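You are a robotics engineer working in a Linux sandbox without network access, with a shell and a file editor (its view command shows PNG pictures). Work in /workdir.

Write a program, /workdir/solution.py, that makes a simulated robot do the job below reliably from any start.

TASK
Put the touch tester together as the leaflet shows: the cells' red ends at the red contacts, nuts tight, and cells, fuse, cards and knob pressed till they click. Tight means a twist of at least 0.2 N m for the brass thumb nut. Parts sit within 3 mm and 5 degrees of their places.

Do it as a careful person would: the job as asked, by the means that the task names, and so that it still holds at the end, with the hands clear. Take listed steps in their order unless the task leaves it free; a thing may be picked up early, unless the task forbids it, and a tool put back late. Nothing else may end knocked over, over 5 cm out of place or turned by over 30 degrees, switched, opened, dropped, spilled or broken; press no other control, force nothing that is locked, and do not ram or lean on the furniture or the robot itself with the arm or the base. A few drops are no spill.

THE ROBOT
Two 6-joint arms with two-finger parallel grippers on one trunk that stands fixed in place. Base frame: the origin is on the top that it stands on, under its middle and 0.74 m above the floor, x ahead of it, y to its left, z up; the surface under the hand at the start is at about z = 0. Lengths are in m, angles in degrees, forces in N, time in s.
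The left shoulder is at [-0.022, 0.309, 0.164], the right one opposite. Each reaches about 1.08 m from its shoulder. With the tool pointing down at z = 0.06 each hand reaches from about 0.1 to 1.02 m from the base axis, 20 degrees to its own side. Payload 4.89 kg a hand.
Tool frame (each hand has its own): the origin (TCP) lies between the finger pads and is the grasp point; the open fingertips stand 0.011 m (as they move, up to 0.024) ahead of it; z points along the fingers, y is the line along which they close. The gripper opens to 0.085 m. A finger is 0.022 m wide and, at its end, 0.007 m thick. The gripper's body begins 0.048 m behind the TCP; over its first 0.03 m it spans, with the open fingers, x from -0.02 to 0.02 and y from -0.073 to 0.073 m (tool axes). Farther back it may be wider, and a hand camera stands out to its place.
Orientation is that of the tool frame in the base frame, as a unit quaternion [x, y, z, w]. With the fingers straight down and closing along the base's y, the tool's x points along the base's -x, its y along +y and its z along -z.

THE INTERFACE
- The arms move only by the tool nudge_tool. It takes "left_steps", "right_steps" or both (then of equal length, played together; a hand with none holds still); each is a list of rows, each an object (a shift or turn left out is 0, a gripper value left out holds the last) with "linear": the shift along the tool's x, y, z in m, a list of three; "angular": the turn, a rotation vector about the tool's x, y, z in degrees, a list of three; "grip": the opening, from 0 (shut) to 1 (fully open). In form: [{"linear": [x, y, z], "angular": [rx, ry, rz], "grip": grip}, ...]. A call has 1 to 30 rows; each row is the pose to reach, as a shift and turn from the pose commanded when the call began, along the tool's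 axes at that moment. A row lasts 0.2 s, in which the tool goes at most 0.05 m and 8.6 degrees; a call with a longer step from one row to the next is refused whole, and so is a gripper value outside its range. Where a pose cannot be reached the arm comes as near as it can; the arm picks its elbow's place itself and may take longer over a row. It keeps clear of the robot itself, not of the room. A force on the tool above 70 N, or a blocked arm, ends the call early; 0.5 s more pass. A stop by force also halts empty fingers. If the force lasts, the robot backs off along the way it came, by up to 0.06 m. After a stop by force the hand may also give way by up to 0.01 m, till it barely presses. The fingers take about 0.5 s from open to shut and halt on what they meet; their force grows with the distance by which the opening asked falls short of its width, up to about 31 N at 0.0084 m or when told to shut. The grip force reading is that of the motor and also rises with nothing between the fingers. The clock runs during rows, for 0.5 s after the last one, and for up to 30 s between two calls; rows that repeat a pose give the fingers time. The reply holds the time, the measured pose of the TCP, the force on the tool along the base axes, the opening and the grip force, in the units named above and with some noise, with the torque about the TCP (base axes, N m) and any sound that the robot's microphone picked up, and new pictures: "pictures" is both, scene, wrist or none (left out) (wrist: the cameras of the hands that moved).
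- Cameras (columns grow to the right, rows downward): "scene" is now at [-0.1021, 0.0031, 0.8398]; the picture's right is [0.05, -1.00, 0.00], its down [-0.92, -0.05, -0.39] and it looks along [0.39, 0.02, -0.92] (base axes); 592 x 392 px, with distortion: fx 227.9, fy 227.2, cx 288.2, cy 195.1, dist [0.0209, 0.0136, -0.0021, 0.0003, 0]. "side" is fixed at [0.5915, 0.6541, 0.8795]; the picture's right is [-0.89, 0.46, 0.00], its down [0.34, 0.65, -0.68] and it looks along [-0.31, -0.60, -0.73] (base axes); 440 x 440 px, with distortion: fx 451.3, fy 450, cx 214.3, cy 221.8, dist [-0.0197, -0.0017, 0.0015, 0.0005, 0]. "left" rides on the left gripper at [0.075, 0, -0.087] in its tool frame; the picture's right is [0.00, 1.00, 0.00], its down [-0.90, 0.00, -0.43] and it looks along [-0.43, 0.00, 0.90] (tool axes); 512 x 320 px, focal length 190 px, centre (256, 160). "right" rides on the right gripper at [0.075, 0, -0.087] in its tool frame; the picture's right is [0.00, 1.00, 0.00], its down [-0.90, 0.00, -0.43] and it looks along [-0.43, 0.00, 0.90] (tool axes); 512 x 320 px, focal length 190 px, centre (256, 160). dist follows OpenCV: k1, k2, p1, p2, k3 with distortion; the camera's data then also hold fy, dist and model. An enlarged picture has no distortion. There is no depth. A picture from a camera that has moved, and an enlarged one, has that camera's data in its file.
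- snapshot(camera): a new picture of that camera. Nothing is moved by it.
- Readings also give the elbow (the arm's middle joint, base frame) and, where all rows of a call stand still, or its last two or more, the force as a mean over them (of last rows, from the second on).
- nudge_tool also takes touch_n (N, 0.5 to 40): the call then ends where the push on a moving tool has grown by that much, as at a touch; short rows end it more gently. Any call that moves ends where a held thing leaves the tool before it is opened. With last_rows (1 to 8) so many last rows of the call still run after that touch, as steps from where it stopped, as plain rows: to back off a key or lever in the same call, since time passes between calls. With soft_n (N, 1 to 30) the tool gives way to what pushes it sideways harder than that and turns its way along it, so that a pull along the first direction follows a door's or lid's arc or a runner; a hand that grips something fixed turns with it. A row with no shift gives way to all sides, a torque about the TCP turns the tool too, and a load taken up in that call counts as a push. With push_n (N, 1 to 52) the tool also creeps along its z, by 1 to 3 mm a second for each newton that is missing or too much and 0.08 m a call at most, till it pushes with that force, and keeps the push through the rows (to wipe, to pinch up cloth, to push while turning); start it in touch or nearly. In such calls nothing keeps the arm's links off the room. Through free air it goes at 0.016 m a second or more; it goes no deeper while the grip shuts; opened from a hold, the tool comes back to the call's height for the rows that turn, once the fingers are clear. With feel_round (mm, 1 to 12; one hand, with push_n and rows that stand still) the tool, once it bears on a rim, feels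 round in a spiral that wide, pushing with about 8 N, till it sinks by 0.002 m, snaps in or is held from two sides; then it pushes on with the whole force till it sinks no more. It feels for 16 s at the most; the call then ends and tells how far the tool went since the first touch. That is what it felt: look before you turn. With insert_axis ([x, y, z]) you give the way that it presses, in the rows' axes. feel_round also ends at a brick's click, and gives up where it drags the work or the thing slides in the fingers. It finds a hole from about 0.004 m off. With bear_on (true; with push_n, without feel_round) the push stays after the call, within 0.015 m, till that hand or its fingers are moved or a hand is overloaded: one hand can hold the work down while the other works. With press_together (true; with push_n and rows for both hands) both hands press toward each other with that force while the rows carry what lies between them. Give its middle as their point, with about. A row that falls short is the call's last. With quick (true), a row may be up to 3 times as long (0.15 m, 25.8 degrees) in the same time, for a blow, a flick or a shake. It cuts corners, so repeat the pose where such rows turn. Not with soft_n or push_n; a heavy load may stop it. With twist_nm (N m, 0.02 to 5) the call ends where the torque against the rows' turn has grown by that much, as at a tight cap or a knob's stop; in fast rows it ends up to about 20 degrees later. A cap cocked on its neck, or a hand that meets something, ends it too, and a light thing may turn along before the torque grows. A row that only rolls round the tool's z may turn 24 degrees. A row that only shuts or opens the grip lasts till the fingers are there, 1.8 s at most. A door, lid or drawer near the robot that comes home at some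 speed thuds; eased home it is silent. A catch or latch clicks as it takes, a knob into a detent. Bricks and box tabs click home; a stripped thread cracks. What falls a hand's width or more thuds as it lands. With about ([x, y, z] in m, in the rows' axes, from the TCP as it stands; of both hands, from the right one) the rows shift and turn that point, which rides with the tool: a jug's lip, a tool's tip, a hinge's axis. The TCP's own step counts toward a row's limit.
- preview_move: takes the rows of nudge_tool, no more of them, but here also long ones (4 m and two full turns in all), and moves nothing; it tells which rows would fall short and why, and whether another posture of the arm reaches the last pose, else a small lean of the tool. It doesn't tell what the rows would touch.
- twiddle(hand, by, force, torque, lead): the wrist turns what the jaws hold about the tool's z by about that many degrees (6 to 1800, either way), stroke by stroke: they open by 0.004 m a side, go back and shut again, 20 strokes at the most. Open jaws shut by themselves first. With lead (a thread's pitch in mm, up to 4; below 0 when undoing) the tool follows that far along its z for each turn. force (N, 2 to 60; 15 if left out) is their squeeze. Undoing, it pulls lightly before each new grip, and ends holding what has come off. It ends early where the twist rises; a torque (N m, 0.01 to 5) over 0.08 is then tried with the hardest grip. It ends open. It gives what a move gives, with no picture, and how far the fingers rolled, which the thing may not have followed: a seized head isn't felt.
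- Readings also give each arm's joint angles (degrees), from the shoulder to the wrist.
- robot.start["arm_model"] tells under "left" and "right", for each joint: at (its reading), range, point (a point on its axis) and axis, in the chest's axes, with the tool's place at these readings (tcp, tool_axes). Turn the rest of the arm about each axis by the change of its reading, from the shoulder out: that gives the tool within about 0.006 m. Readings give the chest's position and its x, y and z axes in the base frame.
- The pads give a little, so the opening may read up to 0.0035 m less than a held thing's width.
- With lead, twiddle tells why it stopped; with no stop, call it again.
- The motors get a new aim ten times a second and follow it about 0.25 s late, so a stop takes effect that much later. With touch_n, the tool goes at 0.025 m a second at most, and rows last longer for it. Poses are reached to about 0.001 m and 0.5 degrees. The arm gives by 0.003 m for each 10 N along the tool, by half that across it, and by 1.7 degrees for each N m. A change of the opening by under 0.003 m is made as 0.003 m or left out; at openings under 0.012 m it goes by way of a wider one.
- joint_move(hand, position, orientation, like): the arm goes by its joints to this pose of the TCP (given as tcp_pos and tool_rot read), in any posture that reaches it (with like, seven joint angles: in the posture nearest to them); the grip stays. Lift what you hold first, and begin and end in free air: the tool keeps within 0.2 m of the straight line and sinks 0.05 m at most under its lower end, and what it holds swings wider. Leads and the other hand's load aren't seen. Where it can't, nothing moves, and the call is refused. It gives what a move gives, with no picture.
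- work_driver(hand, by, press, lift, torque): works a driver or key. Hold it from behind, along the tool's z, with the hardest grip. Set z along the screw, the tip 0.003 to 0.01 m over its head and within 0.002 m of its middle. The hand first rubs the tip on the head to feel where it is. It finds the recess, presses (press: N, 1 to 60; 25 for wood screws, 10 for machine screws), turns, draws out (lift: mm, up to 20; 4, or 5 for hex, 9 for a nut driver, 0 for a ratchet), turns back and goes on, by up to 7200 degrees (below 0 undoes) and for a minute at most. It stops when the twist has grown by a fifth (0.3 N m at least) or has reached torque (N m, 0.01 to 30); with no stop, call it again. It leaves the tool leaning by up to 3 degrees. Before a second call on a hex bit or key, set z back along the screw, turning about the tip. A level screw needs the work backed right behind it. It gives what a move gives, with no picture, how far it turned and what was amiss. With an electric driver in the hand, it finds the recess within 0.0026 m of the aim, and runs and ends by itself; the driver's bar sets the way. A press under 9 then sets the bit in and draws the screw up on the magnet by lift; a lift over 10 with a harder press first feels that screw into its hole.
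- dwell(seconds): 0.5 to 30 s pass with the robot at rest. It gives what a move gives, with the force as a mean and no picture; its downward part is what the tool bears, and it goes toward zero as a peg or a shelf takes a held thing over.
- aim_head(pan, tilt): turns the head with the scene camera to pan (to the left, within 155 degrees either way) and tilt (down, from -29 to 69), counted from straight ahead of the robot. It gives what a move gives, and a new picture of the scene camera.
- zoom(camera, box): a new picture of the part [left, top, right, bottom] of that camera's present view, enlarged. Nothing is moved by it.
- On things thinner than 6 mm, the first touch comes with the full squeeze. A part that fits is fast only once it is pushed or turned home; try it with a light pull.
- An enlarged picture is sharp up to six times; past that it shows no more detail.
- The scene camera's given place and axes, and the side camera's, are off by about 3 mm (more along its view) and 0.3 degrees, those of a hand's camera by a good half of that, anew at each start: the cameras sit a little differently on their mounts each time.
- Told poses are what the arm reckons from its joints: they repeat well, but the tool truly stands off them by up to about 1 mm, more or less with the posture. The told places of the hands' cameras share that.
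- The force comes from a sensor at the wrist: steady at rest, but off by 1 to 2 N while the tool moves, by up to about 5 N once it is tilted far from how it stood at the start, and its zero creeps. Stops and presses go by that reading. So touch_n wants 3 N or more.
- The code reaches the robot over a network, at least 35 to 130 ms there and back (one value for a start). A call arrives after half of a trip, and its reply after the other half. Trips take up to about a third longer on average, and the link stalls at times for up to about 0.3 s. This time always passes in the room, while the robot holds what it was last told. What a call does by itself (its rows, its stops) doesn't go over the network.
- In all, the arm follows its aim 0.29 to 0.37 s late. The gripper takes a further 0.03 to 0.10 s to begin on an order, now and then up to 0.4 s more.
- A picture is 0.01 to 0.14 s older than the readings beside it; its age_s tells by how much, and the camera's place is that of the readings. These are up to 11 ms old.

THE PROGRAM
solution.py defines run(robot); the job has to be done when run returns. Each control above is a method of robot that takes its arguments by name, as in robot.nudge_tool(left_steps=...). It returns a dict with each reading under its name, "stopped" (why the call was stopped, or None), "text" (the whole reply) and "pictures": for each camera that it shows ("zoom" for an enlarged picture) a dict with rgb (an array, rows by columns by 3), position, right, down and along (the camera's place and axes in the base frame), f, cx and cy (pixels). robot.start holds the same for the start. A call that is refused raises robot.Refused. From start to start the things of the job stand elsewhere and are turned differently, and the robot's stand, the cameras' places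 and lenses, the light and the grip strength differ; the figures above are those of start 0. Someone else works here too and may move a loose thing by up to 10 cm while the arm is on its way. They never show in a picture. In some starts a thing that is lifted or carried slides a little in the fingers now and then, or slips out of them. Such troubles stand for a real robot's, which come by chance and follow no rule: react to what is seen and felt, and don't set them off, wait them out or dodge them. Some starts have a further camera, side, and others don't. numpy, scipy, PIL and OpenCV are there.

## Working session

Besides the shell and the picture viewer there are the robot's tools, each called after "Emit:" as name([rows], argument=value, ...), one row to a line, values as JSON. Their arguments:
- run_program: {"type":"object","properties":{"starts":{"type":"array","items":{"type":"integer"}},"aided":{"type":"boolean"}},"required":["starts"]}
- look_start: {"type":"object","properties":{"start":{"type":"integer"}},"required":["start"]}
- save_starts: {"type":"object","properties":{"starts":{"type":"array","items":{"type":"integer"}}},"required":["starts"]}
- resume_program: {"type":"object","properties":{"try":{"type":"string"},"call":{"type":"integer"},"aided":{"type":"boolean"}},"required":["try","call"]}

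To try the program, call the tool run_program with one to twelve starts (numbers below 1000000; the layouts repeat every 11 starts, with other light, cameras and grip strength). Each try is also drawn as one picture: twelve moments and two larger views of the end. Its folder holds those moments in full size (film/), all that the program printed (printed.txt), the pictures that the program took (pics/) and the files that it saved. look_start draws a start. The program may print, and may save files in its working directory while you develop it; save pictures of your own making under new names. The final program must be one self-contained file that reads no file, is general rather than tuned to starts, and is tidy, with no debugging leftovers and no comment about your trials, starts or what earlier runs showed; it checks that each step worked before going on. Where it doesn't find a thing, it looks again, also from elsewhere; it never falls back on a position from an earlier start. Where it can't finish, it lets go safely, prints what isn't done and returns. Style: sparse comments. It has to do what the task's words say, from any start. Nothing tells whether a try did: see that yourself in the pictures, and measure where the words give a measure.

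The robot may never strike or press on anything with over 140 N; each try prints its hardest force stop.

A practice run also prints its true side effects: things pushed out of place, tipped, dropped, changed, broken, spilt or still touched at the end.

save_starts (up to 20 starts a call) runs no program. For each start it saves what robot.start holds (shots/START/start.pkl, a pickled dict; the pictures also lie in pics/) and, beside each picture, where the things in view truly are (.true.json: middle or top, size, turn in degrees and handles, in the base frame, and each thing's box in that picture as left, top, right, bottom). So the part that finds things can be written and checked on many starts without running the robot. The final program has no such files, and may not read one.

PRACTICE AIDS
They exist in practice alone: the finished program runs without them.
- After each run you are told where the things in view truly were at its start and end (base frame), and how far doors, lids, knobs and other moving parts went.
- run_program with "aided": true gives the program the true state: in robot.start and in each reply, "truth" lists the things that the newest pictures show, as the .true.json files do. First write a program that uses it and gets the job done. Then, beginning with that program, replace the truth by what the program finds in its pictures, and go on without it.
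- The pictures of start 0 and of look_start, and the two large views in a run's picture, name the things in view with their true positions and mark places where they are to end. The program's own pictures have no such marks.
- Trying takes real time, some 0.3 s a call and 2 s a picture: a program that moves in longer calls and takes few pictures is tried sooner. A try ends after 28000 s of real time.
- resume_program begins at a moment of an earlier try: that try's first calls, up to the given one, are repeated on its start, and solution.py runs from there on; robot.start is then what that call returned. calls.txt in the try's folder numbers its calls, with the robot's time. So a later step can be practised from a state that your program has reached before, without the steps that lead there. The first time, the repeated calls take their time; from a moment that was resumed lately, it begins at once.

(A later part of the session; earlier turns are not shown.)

```bash
cd /workdir && cat src/b_parts.py src/b_partskinds.py
```

```text
# ---------------------------------------------------------------- the parts (millimetres)

STUDS = ((-88, -20), (88, -20))
SLOTS = (-50, -22, 6, 34)
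SHAFT = (60, 30)
CELL_BAYS = ((-52, -52), (52, -52))
BOARD_SEAT = at(0, 30, 16)
COVER_SEAT = at(0, 0, 36)
DECK = 39.0


def wedge(profile, span):
    """A prism along y from an outline in x and z."""
    return np.array([(x, y, z) for x, z in profile for y in span], float)


def funnel(x, y, half, slot, mouth, z0, z1, z2):
    """A socket: four walls round a slot with a chamfered mouth."""
    walls = []
    for k in (-1, 1):
        for axis in (0, 1):
            outline = [(slot[axis], z0), (half[axis], z0), (half[axis], z2), (mouth[axis], z2), (slot[axis], z1)]
            span = mouth[1] if axis == 0 else half[0]
            wall = wedge(outline, (-span, span)) * (k, 1, 1)
            walls.append(wall[:, [axis, 1 - axis, 2]] + (x, y, 0))
    return walls


def chassis_walls():
    return [box(-105, 105, -90, -87, 0, 36), box(-105, 105, 87, 90, 0, 36),
            box(-105, -102, -90, 90, 0, 36), box(102, 105, -90, 90, 0, 36)]


def studs():
    return [lathe(x, y, [(3.05, 36.3), (3.05, 49.3), (1.85, 51.3)], 16) for x, y in STUDS]


def chassis_shape():
    solids = chassis_walls() + funnel(0, -52, (5, 12), (1.1, 8), (2.25, 9.15), 8, 16.5, 17.9)
    smooth = studs()
    for k in (-1, 1):
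        solids.append(lathe(88 * k, -20, [(4.85, 8), (4.85, 36.3)], 6))
        solids += [lathe(68 * k, y, [(3.95, 8), (3.95, 16)], 6) for y in (12, 48)]
        smooth.append(lathe(68 * k, 48, [(1.2, 16), (1.2, 21), (0.7, 23)], 8))
    for x, y in CELL_BAYS:
        solids.append(box(x - 32.8, x + 32.8, y - 6.8, y + 6.8, 8, 12))
        contact = wedge([(32.8, 8), (36.2, 8), (36.2, 27), (34.5, 27), (32.8, 24)], (-8, 8))
        clip = wedge([(9.5, 8), (12.55, 8), (12.55, 23.75), (10.65, 23.75), (9.5, 22.5)], (20, 30))[:, [1, 0, 2]]
        solids += [contact * (k, 1, 1) + (x, y, 0) for k in (-1, 1)]
        solids += [clip * (k, j, 1) + (x, y, 0) for k in (-1, 1) for j in (-1, 1)]
    return Shape(solids, smooth=smooth, hiding=[box(-105, 105, -90, 90, 0, 8)])


def board_shape():
    solids = [box(-75, 75, -25, 25, 0, 1.7)]
    marks = [ring(68 * k, 18, 2.27, 1.7) for k in (-1, 1)]
    marks += [rect(-58, 50, y - 0.4, y + 0.4, 1.7) for y in (-22.27, -20.54, 20.54, 22.27)]
    for x in SLOTS:
        solids += funnel(x, 0, (4.55, 19.05), (1.1, 15.4), (2.34, 16.55), 1.7, 10.5, 11.7)
    smooth = [rounded(53, 67, -7, 7, 0.7, 13.6, 0.8), lathe(60, 0, [(2.95, 13.6), (2.95, 34.2), (1.9, 35.8)], 16)]
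    return Shape(solids, marks, smooth)


def cover_pieces():
    marks = [ring(x, y, 3.37, 3.1) for x, y in STUDS] + [ring(*SHAFT, 4.5, 3.1), rect(-62, 46, 49.1, 77, 3.1)]
    for x in SLOTS:
        marks += [rect(x - 1.8, x + 1.8, 13.9, 46.1, 3.1), rect(x - 9.2, x + 9.2, 51.9, 74.2, 3.1)]
    handle = [rounded(-31.8, 31.8, -35.8, -24.2, 17, 28, 3)]
    handle += [rounded(x - 4, x + 4, -36, -24, 0, 18, 1.5) for x in (-28, 28)]
    return [box(-105, 105, -90, 90, 0, 3.1)], marks, handle


def cell_piece(start, end):
    return lathe(0, 0, [(9.03, start), (9.03, end)], 32)[:, [2, 0, 1]]


def fuse_blades():
    blade = np.vstack([rect(-t, t, -w, w, z) for t, w, z in ((0.4, 2.8, 7.7), (0.4, 2.8, 1.1), (0.12, 2.35, 0))])
    return [blade + (0, y, 0) for y in (-4.73, 4.73)]


def card_shape(foot):
    return Shape([box(-0.85, 0.85, -15, 15, foot, 26.5)], [rect(-1.82, 1.82, -11, 11, 42.05)], [CARD_HEAD])


def pin_end(r, foot, shoulder, top):
    return Shape(smooth=[lathe(0, 0, [(r, foot), (r, shoulder), (1.88, top)], 16)], marks=[ring(0, 0, 1.88, top, 16)])


def knurl(r, z):
    return ring(0, 0, 1, z, 48) * np.array([(r, r, 1), (r - 0.63, r - 0.63, 1)] * 24)


FUSE_BODY = rounded(-2.3, 2.3, -9.5, 9.5, 7.65, 19.85, 1)
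CARD_HEAD = rounded(-4.05, 4.05, -15, 15, 26, 42, 1.9)
NUT_DISC = lathe(0, 0, [(12.4, 5), (12.4, 13.2), (11.7, 14)], 24, 7.5)
KNOB_BODY = lathe(0, 0, [(10.87, 0), (10.87, 14.5), (9.4, 16)], 32)
CHASSIS = chassis_shape()
BOARD = board_shape()
COVER = Shape(*cover_pieces())
CELL = Shape([cell_piece(-32.5, 20.9), cell_piece(20.9, 31.7)])
FUSE = Shape(fuse_blades(), smooth=[FUSE_BODY])
CARD = card_shape(0)
NUT = Shape(marks=[ring(0, 0, 3.3, 14, 32), knurl(12.33, 14), knurl(13.06, 13.2), knurl(13.06, 5),
                   *[mark[::-1] for mark in (ring(0, 0, 3.3, 0, 32), ring(0, 0, 7, 0), knurl(13.06, 5), knurl(13.06, 13.2))]],
            hiding=[NUT_DISC, lathe(0, 0, [(7, 0), (7, 7)])])
KNOB = Shape(smooth=[KNOB_BODY], marks=[ring(0, 0, 7.2, 16.05, 32)])
PIN_ENDS = {"knob": pin_end(2.95, -3, 9.2, 10.8), "nut": pin_end(3.05, 0, 10.3, 12.3)}
LEAFLET = Shape(hiding=[wedge([(-96.5, 0), (96.5, 0), (0, 265)], (-210, 210))[:, [1, 0, 2]]])
LEAFLET_SCREEN = Shape(hiding=[wedge([(-101, 0), (101, 0), (-10, 275), (10, 275)], (-218, 218))[:, [1, 0, 2]]])
CARTONS = Shape(hiding=[box(-6, 400, -1000, 1000, 0, 110)])


# ---------------------------------------------------------------- the gripper

def tip(width):
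    """How far the fingertips stand ahead of the TCP at an opening, in millimetres."""
    return math.sqrt(57.4 ** 2 - (width / 2 - 5.5) ** 2) - 32.7


def finger_shape(width):
    outline = [(11, 37.4), (11, 4.5), (9.68, 1.32), (6.5, 0)]
    pieces = [[(k * x, y, -z) for k in (-1, 1) for y in span for x, z in outline] for span in ((0, 1.56), (1.56, 6.6))]
    pieces.append([(x, y, -z) for x in (-7, 7) for y, z in ((6.6, 6.4), (11.55, 6.4), (13.55, 11.4), (13.55, 30), (6.6, 30))])
    return Shape([(np.array(p) + (0, width / 2, tip(width))) * (1, k, 1) for p in pieces for k in (-1, 1)])


def gripper_shape(width):
    y, z = width / 2, tip(width)
    pieces = [box(-11, 11, y - 0.3, y + 6.8, z - 38, z), box(-7.5, 7.5, y, y + 14, z - 38, z - 6),
              np.vstack([box(-20, 20, y - 1, y + 16, z - 50, z - 35), box(-20, 20, 3, 24, -70, -60)]),
              np.vstack([box(-14, 14, y + 8, y + 33, z - 52, z - 35), box(-14, 14, 45, 73, -78, -55)])]
    return Shape(hiding=[p * (1, k, 1) for p in pieces for k in (-1, 1)] + [box(-38, 38, -42, 42, -140, -62)])


def gripper_balls(width):
    """Spheres (centres in the tool frame, radii) that stand for the hand; the first 14 are the fingers' ends."""
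    y, z = width / 2, tip(width)
    pads = [(x, y + 3.3, z - 3.5, 3.6) for x in (-8, 0, 8)] + [(x, y + 3.3, z - 14, 3.6) for x in (-7.5, 7.5)]
    links = [(0, y + 7.5, z - 13, 7), (0, y + 7.5, z - 26, 8), (7, y + 8, z - 45, 13), (-7, y + 8, z - 45, 13),
             (0, y + 22, z - 47, 14), (0, (y + 80) / 2, (z - 107) / 2, 15), (0, 57, -62, 17)]
    balls = [(a, k * b, c, r) for group in (pads, links) for a, b, c, r in group for k in (-1, 1)]
    balls += [(0, 0, -68, 24), (0, 0, -95, 42), (0, 0, -130, 42), (80, 0, -98, 27), (55, 0, -125, 20)]
    balls = np.array(balls) * MM
    return balls[:, :3], balls[:, 3]


# ---------------------------------------------------------------- how the parts look

GREY, MAT, RED, ORANGE, YELLOW, GREEN, BLUE, PURPLE, WHITE = (1 << k for k in range(9))
ANY = 511
CARD_COLOURS = {"red": RED, "blue": BLUE, "yellow": YELLOW, "white": WHITE}


def grid(xs, ys, zs):
    return np.array(list(itertools.product(xs, ys, zs)), float)


class Kind:
    """A part's shape and looks. `patches` are (colours, possible middles, least and greatest area) of what gives it
    away, `probes` are (colours, points) that must show so, `rests` are the ways it usually lies, and after a fall
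    it may be tipped by up to `topple`. `core` is a piece of one colour, `standing` what shows of it when it stands
    in a slot, and `axis` the line that it is round about. `cap` is a probe of its top face, grey from behind."""

    def __init__(self, name, shape, patches, probes, rests=(np.eye(4),), yaws=range(0, 360, 10), lifts=(0, 7, 14),
                 slack=(15, 15, 8, 8, 8, 15), tries=1, core=None, standing=None, axis=None, phases=(0,), cap=None,
                 topple=180):
        self.name, self.shape, self.rests, self.yaws, self.slack, self.tries = name, shape, rests, yaws, slack, tries
        self.patches = [(colours, np.array(middles) * MM, area) for colours, middles, area in patches]
        self.lifts = np.array(lifts) * MM
        self.core = core and (core[0], Shape(smooth=[core[1]]))
        self.standing, self.axis, self.phases = standing or shape, axis, phases
        self.capped = np.array([group is cap for group in probes + [cap] for _ in (group[1] if group else ())])
        probes = probes + [cap] if cap else probes
        self.probes = np.vstack([points for _, points in probes]) * MM
        self.colours = np.concatenate([[colours] * len(points) for colours, points in probes])
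        self.weights = np.concatenate([[1 / len(probes) / len(points)] * len(points) for _, points in probes])
        self.reach = np.linalg.norm(shape.points - shape.middle, axis=1).max()
        corners = shape.points[ConvexHull(shape.points).vertices]
        corners = np.unique(corners[np.argmax(corners @ grid(*[(-1, 0.01, 1)] * 3).T, axis=0)], axis=0)
        sides = [np.linspace(a, b, 6)[1:-1] for a, b in shape.points[shape.ends]
                 if np.linalg.norm(a - b) > 0.12 and a[2] == 0]
        self.hull = np.vstack([corners, *sides])
        if axis is None:
            tips = np.degrees(np.arccos(np.linspace(1, math.cos(math.radians(topple)), 70)))
            attitudes = [rot(EY * a) @ rot(EZ * 137.5 * k) for k, a in enumerate(tips)]
        else:
            attitudes = [rot(EY * a) @ frame(axis, EY).T for a in range(0, 181, 15)]
        self.tumbles = [self.grounded(R) for R in attitudes]

    def grounded(self, R):
        """The pose in which it touches the table in an attitude."""
        return pose(-EZ * (self.shape.points @ R[2]).min(), R)

    def looks(self, view, poses):
        """The colours that the probes should have in a picture, for each of some poses."""
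        behind = ((view.eye - poses[:, :3, 3]) * poses[:, :3, 2]).sum(1) < 0.3 * math.dist(view.eye, poses[0, :3, 3])
        return np.where(behind[:, None] & self.capped, GREY, self.colours)


def outline(x, y, z):
    sides = np.linspace(-0.85, 0.85, 5)
    return np.vstack([grid(sides * x, (-y, y), [z]), grid((-x, x), sides * y, [z])])


def leaning(height, half, degrees):
    return [at(z=height + half * abs(math.sin(math.radians(a))), R=rot(EY * a)) for a in degrees]


SIDEWAYS, EDGEWAYS, HEADLONG = rot(EY * 90), rot(EX * 90), rot(EX * 180)
KINDS = {kind.name: kind for kind in [
    Kind("cover", COVER, [(RED, [(SLOTS[0], 63, 3)], (150, 900)), (BLUE, [(SLOTS[1], 63, 3)], (150, 900))],
         [(colour, grid((x - 5, x + 5), (57, 69), [3])) for x, colour in zip(SLOTS, CARD_COLOURS.values())]
         + [(WHITE, outline(99, 84, 3)), (ANY - WHITE, outline(111, 96, 3))],
         yaws=range(0, 360, 4), lifts=(0, 18, 36), topple=30),
    Kind("chassis", CHASSIS, [(RED, [(34.5 + x, y, 23) for x, y in CELL_BAYS], (18, 900))],
         [(RED, grid([34.5 + x for x, _ in CELL_BAYS], (-56, -48), [25])), (ANY - MAT, outline(99, 84, 30)),
          (ANY - MAT, outline(99, 84, 2)), (MAT, outline(122, 107, 20))],
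         yaws=range(0, 360, 4), lifts=[0], slack=(15, 15, 1, 0.2, 0.2, 15), tries=2),
    Kind("board", BOARD, [(BLUE, [(60, 0, 9)], (70, 700))],
         [(BLUE, grid((55, 65), (-5, 5), [9])), (GREEN, grid((-70, -64), (-10, 0, 10), [1.7])),
          (GREEN | YELLOW, grid((-60, -36, -8, 20, 48, 70), (-20, 20), [1.7])), (GREY, grid(SLOTS, (-12, 0, 12), [9]))],
         leaning(0, 75, (0, -8, 8)), range(0, 360, 4), topple=65),
    *[Kind(name + " card", CARD, [(colour, [(0, 0, 35), (0, 0, 41)], (90, 1100))],
           [(colour, grid((-2.9, 2.9), (-13, -6, 6, 13), (39, 41))), (colour, grid([0], (-12, 0, 12), (29, 35))),
            (ANY - colour, grid([0], (-24, 24), [38]))],
           [at(z=5), at(z=4.05, R=SIDEWAYS), at(z=42, R=HEADLONG), at(z=15, R=EDGEWAYS)], tries=2,
           core=(colour, CARD_HEAD), standing=card_shape(14))
      for name, colour in CARD_COLOURS.items()],
    Kind("cell", CELL, [(PURPLE, [(-6, 0, 0)], (350, 1700))],
         [(PURPLE, grid((-28, -15, 0, 15), (-4, 4), (-4, 4))), (RED, grid([26], (-4, 4), (-4, 4)))],
         leaning(9, 32, (0, -10, 10)), core=(PURPLE | RED, cell_piece(-32.5, 31.7)), axis=EX),
    Kind("nut", NUT, [(YELLOW, [(0, 0, 11)], (200, 1100))],
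         [(YELLOW, ring(0, 0, 9.5, 11, 8)), (ANY - YELLOW, ring(0, 0, 21, 8, 8))],
         [at(), at(z=14, R=HEADLONG), at(z=13, R=EDGEWAYS)], range(0, 360, 15), slack=(15, 15, 6, 5, 5, 15), tries=2,
         core=(YELLOW, lathe(0, 0, [(12.5, 5), (12.5, 14)])), axis=EZ, phases=(0, 5, -5)),
    Kind("knob", KNOB, [(WHITE, [(0, 0, 16)], (60, 330)), (GREY, [(0, 0, 8)], (180, 900))],
         [(GREY, ring(0, 0, 9.3, 14, 8)), (GREY, ring(0, 0, 9.3, 8, 8, 22)), (ANY - GREY, ring(0, 0, 21, 8, 8))],
         [at(), at(z=16, R=HEADLONG), at(z=10.9, R=EDGEWAYS)], range(0, 360, 15), slack=(15, 15, 6, 5, 5, 15), tries=2,
         core=(GREY, KNOB_BODY), axis=EZ, cap=(WHITE, ring(0, 0, 3.5, 16, 6))),
    Kind("fuse", FUSE, [(ORANGE, [(0, 0, 13.7)], (45, 420))],
         [(ORANGE, grid([0], (-7.5, -3, 3, 7.5), (10, 17.5))), (GREY | WHITE, grid([0], (-4.7, 4.7), [4])),
          (ANY - ORANGE, grid((-16, 16), (-16, 16), (-2, 30)))],
         [at(z=2.3, R=SIDEWAYS), at(z=19.85, R=HEADLONG), at(z=9.5, R=EDGEWAYS), at(z=10, R=rot(EY * 115)),
          at(z=0, R=rot(EY * 65))], slack=(15, 15, 8, 15, 15, 15), tries=2, core=(ORANGE, FUSE_BODY))]}
```

```bash
cd /workdir && cat src/d_sight.py
```

```text
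# ---------------------------------------------------------------- finding things by colour

HUES = {MAT: (172, 202, 0.17, 0.43), RED: (335, 371, 0.4, 1.1), ORANGE: (11, 35, 0.4, 1.1), YELLOW: (35, 68, 0.33, 1.1),
        GREEN: (95, 160, 0.15, 1.1), BLUE: (210, 245, 0.46, 1.1), PURPLE: (250, 305, 0.3, 1.1)}
MAT_RGB = np.array([75.0, 101.0, 105.0])


def mat_colour(views):
    """How a camera shows the mat, which sets its white balance."""
    pixels = np.vstack([view.rgb[::4, ::4].reshape(-1, 3) for view in views]).astype(np.float32)
    h, s, v = cv2.cvtColor(pixels[None], cv2.COLOR_RGB2HSV)[0].T
    teal = (h > 150) & (h < 210) & (s > 0.14) & (s < 0.45) & (v > 0.6 * np.median(v))
    return np.median(pixels[teal], axis=0) if teal.sum() > 500 else MAT_RGB


def paint(view, mat):
    """Sorts the pixels into colour classes."""
    rgb = cv2.GaussianBlur((view.rgb * MAT_RGB / mat).astype(np.float32), (0, 0), 0.8)
    h, s, v = cv2.split(cv2.cvtColor(rgb, cv2.COLOR_RGB2HSV))
    labels = np.full(h.shape, GREY, np.uint16)
    for colour, (h0, h1, s0, s1) in HUES.items():
        labels[((h - h0) % 360 < h1 - h0) & (s > s0) & (s < s1) & (v > 26)] = colour
    share = (labels == MAT).astype(np.float32)
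    lit, cover = (cv2.GaussianBlur(cv2.resize(a, (64, 40), interpolation=cv2.INTER_AREA), (0, 0), 4)
                  for a in (share * v, share))
    light = cv2.resize((lit + 0.002 * MAT_RGB[2]) / (cover + 0.002), tuple(view.size))
    labels[(labels == MAT) & (v < 0.6 * light)] = GREY
    labels[(labels == GREY) & (s < 0.22) & (v > 1.08 * light)] = WHITE
    labels[(view.rgb[..., :2].min(2) > 240) & (view.rgb[..., 2] < 232)] = YELLOW  # glare on brass
    view.colours = labels
    blank(view)


def blank(view):
    """Labels the pixels by their colours, but for those that show the robot or a screen."""
    pixels = np.stack(np.meshgrid(np.arange(4, view.size[0], 8), np.arange(4, view.size[1], 8)), -1)
    hidden = view.blocked(view.on_level(pixels.reshape(-1, 2), 0.01)).reshape(pixels.shape[:2])
    view.labels = view.colours * cv2.resize((~hidden).astype(np.uint8), tuple(view.size), interpolation=cv2.INTER_NEAREST)


def labels_of(view, pixels):
    x, y = np.moveaxis(np.clip(pixels, 0, view.size - 1).astype(int), -1, 0)
    return view.labels[y, x] * view.inside(pixels)


def labels_at(view, points):
    return labels_of(view, view.project(points))


def steepness(view, point):
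    return max(0.0, unit(view.eye - point)[2])


def agreement(views, kind, poses):
    """How well the colours in the pictures agree with a kind of thing at each of the poses."""
    points = placed(poses, kind.probes)
    hits, seen = np.full(points.shape[:2], 0.01), np.full(points.shape[:2], 0.025)
    for view in views:
        labels, weight = labels_at(view, points), steepness(view, points.mean((0, 1))) ** 4
        if len(poses) == 1:
            labels = labels * ~view.blocked(points[0], -1 * MM)
        hits += weight * (labels & kind.looks(view, poses) > 0)
        seen += weight * (labels > 0)
    return (hits / seen) @ kind.weights


def likeness(views, kind, poses):
    """The agreement, weighed by how well the outline of the thing's core follows the edge of its colour."""
    marks = agreement(views, kind, poses)
    if kind.core:
        (colours, core), ways = kind.core, ring(0, 0, 1, 0, 12)[:, :2]
        best = np.argsort(-marks)[:2500]
        points, hits = placed(poses[best], core.points), []
        for view in views:
            pixels = view.project(points)
            rim = np.take_along_axis(pixels, np.argmax(pixels @ ways.T, axis=1)[..., None], axis=1)
            for step in np.array([-2.5, -1, 1, 2.5]) * MM * view.f / math.dist(view.eye, points[0, 0]):
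                labels = labels_of(view, rim + step * ways)
                hits.append(np.where(labels > 0, (labels & colours > 0) == (step < 0), 0.6).mean(1))
        marks *= np.bincount(best, np.mean(hits, axis=0), len(marks))
    return marks


def shows(views, kind, T):
    """False if a picture shows other colours where the thing should be."""
    own = kind.colours & MAT == 0
    points = apply(T, kind.probes[own])
    for view in views:
        labels = labels_at(view, points) * ~view.blocked(points, -1 * MM)
        if kind.weights[own] @ ((labels & kind.looks(view, T[None])[0, own] > 0) - 0.45 * (labels > 0)) < -0.03:
            return False
    return True


def at_rest(kind, T):
    """Takes out of a pose the turns that a round thing does not show, and the noise if it lies flat on the mat."""
    middle, R = apply(T, kind.shape.middle), T[:3, :3]
    if kind.axis is not None and abs(R[2] @ kind.axis) < 0.95:
        side = R.T @ unit(np.cross(EZ, R @ kind.axis))
        R = R @ frame(kind.axis, side) @ frame(kind.axis, EY).T
    k = np.argmax(np.abs(R[2]))
    level = rot(np.degrees(np.cross(R[:, k] * np.sign(R[2, k]), EZ))) @ R
    height = -((kind.shape.points - kind.shape.middle) @ level[2]).min()
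    on_mat = abs(middle[2] - height) < 2.2 * MM
    if on_mat and math.acos(min(1, abs(R[2, k]))) < (3.6 if kind.axis is EZ else 1.8) * MM / kind.reach:
        R, middle[2] = level, height
    return pose(middle - R @ kind.shape.middle, R)


def facing(views, point, reach, most=6):
    """The pictures that show the surroundings of a point best."""
    spots = point + np.vstack([ring(0, 0, r * reach, 0, 6) for r in (0.1, 0.5, 0.9)])
    worth = [np.mean(labels_at(view, spots) > 0) * steepness(view, point) ** 3 for view in views]
    return [views[k] for k in np.argsort(worth)[::-1][:most] if worth[k] > 0.12 * max(worth) > 0]


def sites(views, kind, known, floor, least):
    """Places where one of the kind's telling patches shows that is not part of a known thing,
    each with its sights: (eye, ray, possible middles)."""
    found = []
    for view, (colours, middles, area) in itertools.product(views, kind.patches):
        _, patch, stats, centres = cv2.connectedComponentsWithStats((view.colours & colours > 0).astype(np.uint8))
        for thing in known:
            own = thing.kind.colours
            pixels = view.project(apply(thing.T, thing.kind.probes[(own & colours > 0) & (own & (own - 1) == 0)]))
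            x, y = pixels[view.inside(pixels, 1)].astype(int).T
            stats[patch[y, x], 4] = 0
        hidden = np.bincount(patch[view.labels == 0], minlength=len(stats))
        stats[hidden > 0.4 * stats[:, 4], 4] = 0
        stats, pixels = stats[1:], centres[1:] + 0.5
        points = view.on_level(pixels, floor + apply(kind.rests[0], middles[0])[2])
        areas = stats[:, 4] * ((points - view.eye) @ view.T[:3, 2] / view.f / MM) ** 2
        whole = view.inside(stats[:, :2], 1) & view.inside(stats[:, :2] + stats[:, 2:4], 1)
        for k in np.flatnonzero((areas > least * area[0]) & (areas < area[1]) & (stats[:, 4] > 5)):
            worth = steepness(view, points[k]) - 0.3 * (not whole[k])
            found.append((worth, points[k], (view.eye, view.rays(pixels[k]), middles)))
    groups = []
    for worth, point, sight in sorted(found, key=lambda f: -f[0]):
        group = next((g for p, g in groups if np.linalg.norm(p - point) < 0.014), None)
        if group is not None:
            group.append(sight)
        elif worth > 0.35:
            groups.append((point, [sight]))
    return groups


def guesses(kind, rest, sights, lifts):
    """Poses, for one way of lying, that put a telling patch where it is seen."""
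    turned = turns(EZ, kind.yaws) @ rest
    poses = []
    for eye, ray, middles in sights:
        for middle, lift in itertools.product(middles, lifts):
            point = eye + ray * (apply(rest, middle)[2] + lift - eye[2]) / ray[2]
            poses.append(turned.copy())
            poses[-1][:, :3, 3] = point - turned[:, :3, :3] @ middle
    return np.concatenate(poses)


def unlike_best(kind, poses, marks, count):
    """The marks and poses of the best guesses that differ in their attitudes."""
    best = []
    for _ in range(count):
        k = np.argmax(marks)
        best.append((marks[k], poses[k]))
        turn = poses[k, :3, :3].T @ poses[:, :3, :3]
        alike = np.trace(turn, axis1=1, axis2=2) > 2.6 if kind.axis is None else turn @ kind.axis @ kind.axis > 0.85
        marks = np.where(alike, 0, marks)
    return best


def jiggle(views, kind, T, tumbled):
    """Tries small shifts and turns for a better agreement of colours."""
    chance = np.random.default_rng(0)
    middle = apply(T, kind.shape.middle)
    for scale in (1.0, 1.0, 0.5) if tumbled else (1.0, 0.5):
        steps = chance.normal(0, scale * (1.0 * MM + 0.03 * kind.reach), (300 if tumbled else 120, 6))
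        steps *= 1 if tumbled else (1, 1, 0, 0, 0, 1)
        steps[0] = 0
        poses = np.tile(np.eye(4), (len(steps), 1, 1))
        poses[:, :3, :3] = Rotation.from_rotvec(steps[:, 3:] / max(kind.reach, 0.01 if tumbled else 0.02)).as_matrix()
        poses[:, :3, 3] = middle + steps[:, :3]
        poses = poses @ shifted(T, -middle)
        marks = (likeness if tumbled else agreement)(views, kind, poses)
        best = poses[marks >= marks.max() - 0.012]
        T = blend(best) if gap(best[0], best[-1])[1] < 15 else best[0]
    return T


def silhouette(view, colours):
    """The picture reduced to its filled patches of some colours."""
    patches = cv2.findContours((view.labels & colours > 0).astype(np.uint8), cv2.RETR_EXTERNAL, cv2.CHAIN_APPROX_NONE)[0]
    filled = cv2.drawContours(np.zeros(view.rgb.shape, np.uint8), patches, -1, (5, 5, 5), -1)
    plain = copy.copy(view)
    plain.tone = cv2.GaussianBlur(filled.astype(np.float32), (0, 0), 1.0)
    return plain


def refine(views, kind, T, slack, doubt, axes=None, shape=None):
    """Fits a pose that may be off by `doubt`, both directly and by way of the thing's silhouette."""
    if not views:
        return T, 0.0
    pixel = np.mean([np.linalg.norm(view.eye - apply(T, kind.shape.middle)) / view.f for view in views])
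    shape = shape or (kind.standing if T[2, 2] > 0.9 else kind.shape)
    fits = [fit(views, shape, T, slack, np.clip(doubt / pixel, 2.5, 10), axes)]
    if kind.core:
        colours, core = kind.core
        rough = fit([silhouette(view, colours) for view in views], core, T, slack, max(2 * doubt / pixel, 3), axes)[0]
        fits += [fit(views, shape, rough @ flat(EZ * 0, a), slack, np.clip(0.6 * MM / pixel, 2, 5), axes) for a in kind.phases]
    return max(fits, key=lambda f: f[1])


def sighting(views, kind, T):
    """The mark and the fitted pose of a thing that is thought to lie at a pose."""
    near = facing(views, apply(T, kind.shape.middle), kind.reach, 3)
    T, score = refine(near, kind, T, kind.slack, 1.5 * MM + 0.02 * kind.reach)
    borne = -3 * MM - 0.02 * kind.reach < apply(T, kind.hull)[:, 2].min() < 0.055
    return score * agreement(views, kind, T[None])[0] ** 2 * (1 if borne else 0.7), T


def locate(views, kind, known, allowed, count=3, floor=0.0, tumbled=False):
    """Sightings of a kind of thing at places that `allowed` accepts, the best first. It lies in a usual way on or
    a little above `floor`, or else has tumbled into any attitude."""
    options = []
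    for point, sights in sites(views, kind, known, floor, 0.4 if tumbled else 1):
        shown = facing(views, point, 1.5 * kind.reach + 0.01 * tumbled, 4) if allowed(point) else []
        best = []
        if shown and tumbled:
            poses = np.concatenate([guesses(kind, rest, sights[:1], np.arange(0, 0.056, 0.005)) for rest in kind.tumbles])
            best = unlike_best(kind, poses, likeness(shown, kind, poses), 8)
        for rest in kind.rests if shown and not tumbled else ():
            poses = guesses(kind, rest, sights[:2], floor + kind.lifts)
            best += unlike_best(kind, poses, agreement(shown, kind, poses), kind.tries)
        if best and max(mark for mark, _ in best) > (0.4 if tumbled else 0.55):
            options.append((max(mark for mark, _ in best), best, shown))
    sightings = []
    for top, best, shown in sorted(options, key=lambda o: -o[0])[:count]:
        fits = [sighting(shown, kind, jiggle(shown, kind, T, tumbled)) for mark, T in best if mark > top - 0.2]
        mark, T = max(fits, key=lambda f: f[0])
        sightings.append((mark * (0.9 if tumbled else 1), T))
    distinct = []
    for mark, T in sorted(sightings, key=lambda s: -s[0]):
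        middle = apply(T, kind.shape.middle)
        if all(np.linalg.norm(middle - apply(U, kind.shape.middle)) > 0.014 for _, U in distinct):
            distinct.append((mark, T))
    return distinct


# ---------------------------------------------------------------- the room

class Thing:
    """A part at a pose. `doubts` counts the vain tries to grip it, and is below zero if it has gone astray.
    `bumps` are the fingers' ends where they met something beside it."""

    def __init__(self, kind, T):
        self.kind, self.T = kind, T
        self.seat, self.clicked, self.doubts, self.bumps = None, False, 0, []

    def bounds(self, spare):
        return self.middle + np.vstack([np.eye(3), -np.eye(3)]) * (0.75 * self.kind.reach + spare)

    @property
    def middle(self):
        return apply(self.T, self.kind.shape.middle)

    def distance(self, points):
        gaps = np.linalg.norm(points - self.middle, axis=1) - self.kind.reach
        near = gaps < 0.08
        if near.any():
            gaps[near] = np.maximum(gaps[near], self.kind.shape.distance(apply(inv(self.T), points[near])))
        return gaps


class Room:
    """The bench as far as it is known: walls, cartons, leaflet, parts, and the low rests that are not mat."""
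    CELL, CORNER, COUNT = 0.003, np.array([-0.15, -0.9]), (300, 600)
    RESTS, TABLE = "rests", "table"

    def __init__(self):
        self.things, self.feet = [], []
        self.wall, self.cartons, self.leaflet = -0.69, 0.47, None
        self.mat, self.footprints = np.zeros(self.COUNT, bool), {}
        self.bare = np.zeros(self.COUNT, np.float32)
        self.spots = np.pad(np.stack(np.indices(self.COUNT), -1) * self.CELL + self.CORNER, ((0, 0), (0, 0), (0, 1)))

    def read(self, chart, points):
        cells = np.rint((np.asarray(points)[..., :2] - self.CORNER) / self.CELL).astype(int)
        return chart[tuple(np.moveaxis(np.clip(cells, 0, np.array(self.COUNT) - 1), -1, 0))]

    def distance(self, points, skip=()):
        x, y, z = points.T
        gaps = [y - self.wall, self.cartons + 0.2 - x, np.maximum(self.cartons - 0.008 - x, z - 0.108)]
        gaps += [np.maximum(np.hypot(x - a, y - b) - COLLAR, np.abs(z - 0.057) - 0.022) for a, b, _ in self.feet]
        if self.TABLE not in skip:
            gaps.append(z)
        if self.leaflet is None:
            gaps.append(np.maximum(0.38 - x, z - 0.27))
        else:
            gaps.append(LEAFLET.distance(apply(inv(self.leaflet), points)) - 0.002)
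        if self.RESTS not in skip:
            gaps.append(self.from_rests(points))
        low, high = points.min(0) - 0.05, points.max(0) + 0.05
        near = [t for t in self.things if np.all(np.abs(t.middle - np.clip(t.middle, low, high)) < t.kind.reach)]
        return np.min(gaps + [thing.distance(points) for thing in near if thing not in skip], axis=0)

    def from_rests(self, points):
        return np.maximum(self.read(self.bare, points), points[:, 2] - 0.017)

    def chart(self, views):
        """Notes where the pictures show the mat."""
        for view in views:
            steep = view.eye[2] > 0.5 * np.linalg.norm(self.spots - view.eye, axis=-1)
            seen = np.zeros(self.COUNT, np.uint8)
            seen[steep] = labels_at(view, self.spots[steep]) == MAT
            self.mat |= cv2.morphologyEx(seen, cv2.MORPH_OPEN, np.ones((2, 2))) > 0
        self.bare = self.measure(np.any([self.mat, *self.footprints.values()], axis=0))

    def under(self, thing, spare):
        corners = (apply(thing.T, thing.kind.shape.points)[:, :2] - self.CORNER) / self.CELL
        under = np.zeros(self.COUNT, np.uint8)
        cv2.fillConvexPoly(under, cv2.convexHull(np.rint(corners[:, ::-1]).astype(np.int32)), 1)
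        return cv2.dilate(under, np.ones((2 * spare + 1,) * 2)) > 0

    def add(self, thing, views=()):
        """Takes note of a thing; what hides the mat under it is no rest to beware of."""
        if thing not in self.things:
            self.things.append(thing)
        self.footprints[thing] = self.under(thing, 1 if views else 2)
        self.chart(views)

    def remove(self, thing, lifted=False):
        self.things.remove(thing)
        footprint = self.footprints.pop(thing, False)
        if lifted and apply(thing.T, thing.kind.hull)[:, 2].min() < 1 * MM and np.abs(thing.T[2, :3]).max() > 0.9999:
            self.mat |= footprint
        self.chart([])

    def measure(self, free):
        """Signed distances from what is not free, specks aside."""
        solid = cv2.morphologyEx((~free).astype(np.uint8), cv2.MORPH_OPEN, np.ones((5, 5)))
        inside, outside = (cv2.distanceTransform(a, cv2.DIST_L2, 5) for a in (solid, 1 - solid))
        return (outside - inside) * self.CELL

    def vacant(self, thing):
        """A chart of how much room there is to lay a thing down."""
        free = self.mat & ~np.any([self.under(other, 2) for other in self.things if other is not thing], axis=0)
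        return self.measure(free)

    def outline(self):
        """Finds the side wall, the leaflet and the row of cartons from the edges of the mat."""
        xs, ys = self.spots[:, 0, 0], self.spots[0, :, 1]
        share = self.mat[(xs > 0.15) & (xs < 0.45)].mean(0)
        self.wall = min(-0.69, ys[np.argmax(share > 0.45)] - 0.21)
        along = np.linspace(-200, 200, 11)
        inner = np.vstack([grid(along, (-90, -70, -30), [0]), grid((-204, 204), (-85, -70, -55), [0])]) * MM
        outer = np.vstack([grid(along, [-103], [0]), grid((-217, 217), (-95, -85, -75), [0])]) * MM
        middles = grid(np.arange(0.45, 0.68, 0.005), np.arange(-0.35, 0.35, 0.005), [0])
        best = 0.0
        for yaw in np.arange(-120, -60, 1.5):
            hidden, shown = (self.read(self.mat, middles[:, None] + apply(flat((0, 0, 0), yaw), points)).mean(1)
                             for points in (inner, outer))
            marks = shown * (1 - hidden)
            if marks.max() > max(best, 0.55):
                best, self.leaflet = marks.max(), flat(middles[marks >= marks.max() - 0.01].mean(0), yaw)
        if self.leaflet is not None:
            beside = (np.abs(ys - self.leaflet[1, 3]) > 0.25) & (share > 0.45)
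            share = self.mat[:, beside].mean(1)
            self.cartons = xs[np.argmax((xs > 0.44) & (share < 0.72))] - 0.003

    def backdrop(self):
        """Screens for the printed things at the back, whose pictures must not be taken for parts."""
        if self.leaflet is None:
            return []
        return [(CARTONS, pose(EX * self.cartons)), (LEAFLET_SCREEN, self.leaflet)]

    def from_backdrop(self, point):
        leaflet = 1.0 if self.leaflet is None else LEAFLET.distance(apply(inv(self.leaflet), [point * (1, 1, 0)]))[0]
        return min(self.cartons - point[0], leaflet - 0.01)

    def open(self, point):
        """Whether a loose part could lie at a point."""
        return self.from_backdrop(point) > 0 and self.read(self.bare, point) > -0.11

    def credible(self, sightings):
        """The poses of the sightings that are good enough, with less trust in those right by the backdrop."""
        marked = [(mark * (1 if self.from_backdrop(T[:3, 3]) > 0.025 else 0.5), T) for mark, T in sightings if mark > 0.15]
        return [T for _, T in sorted(marked, key=lambda m: -m[0])]
```

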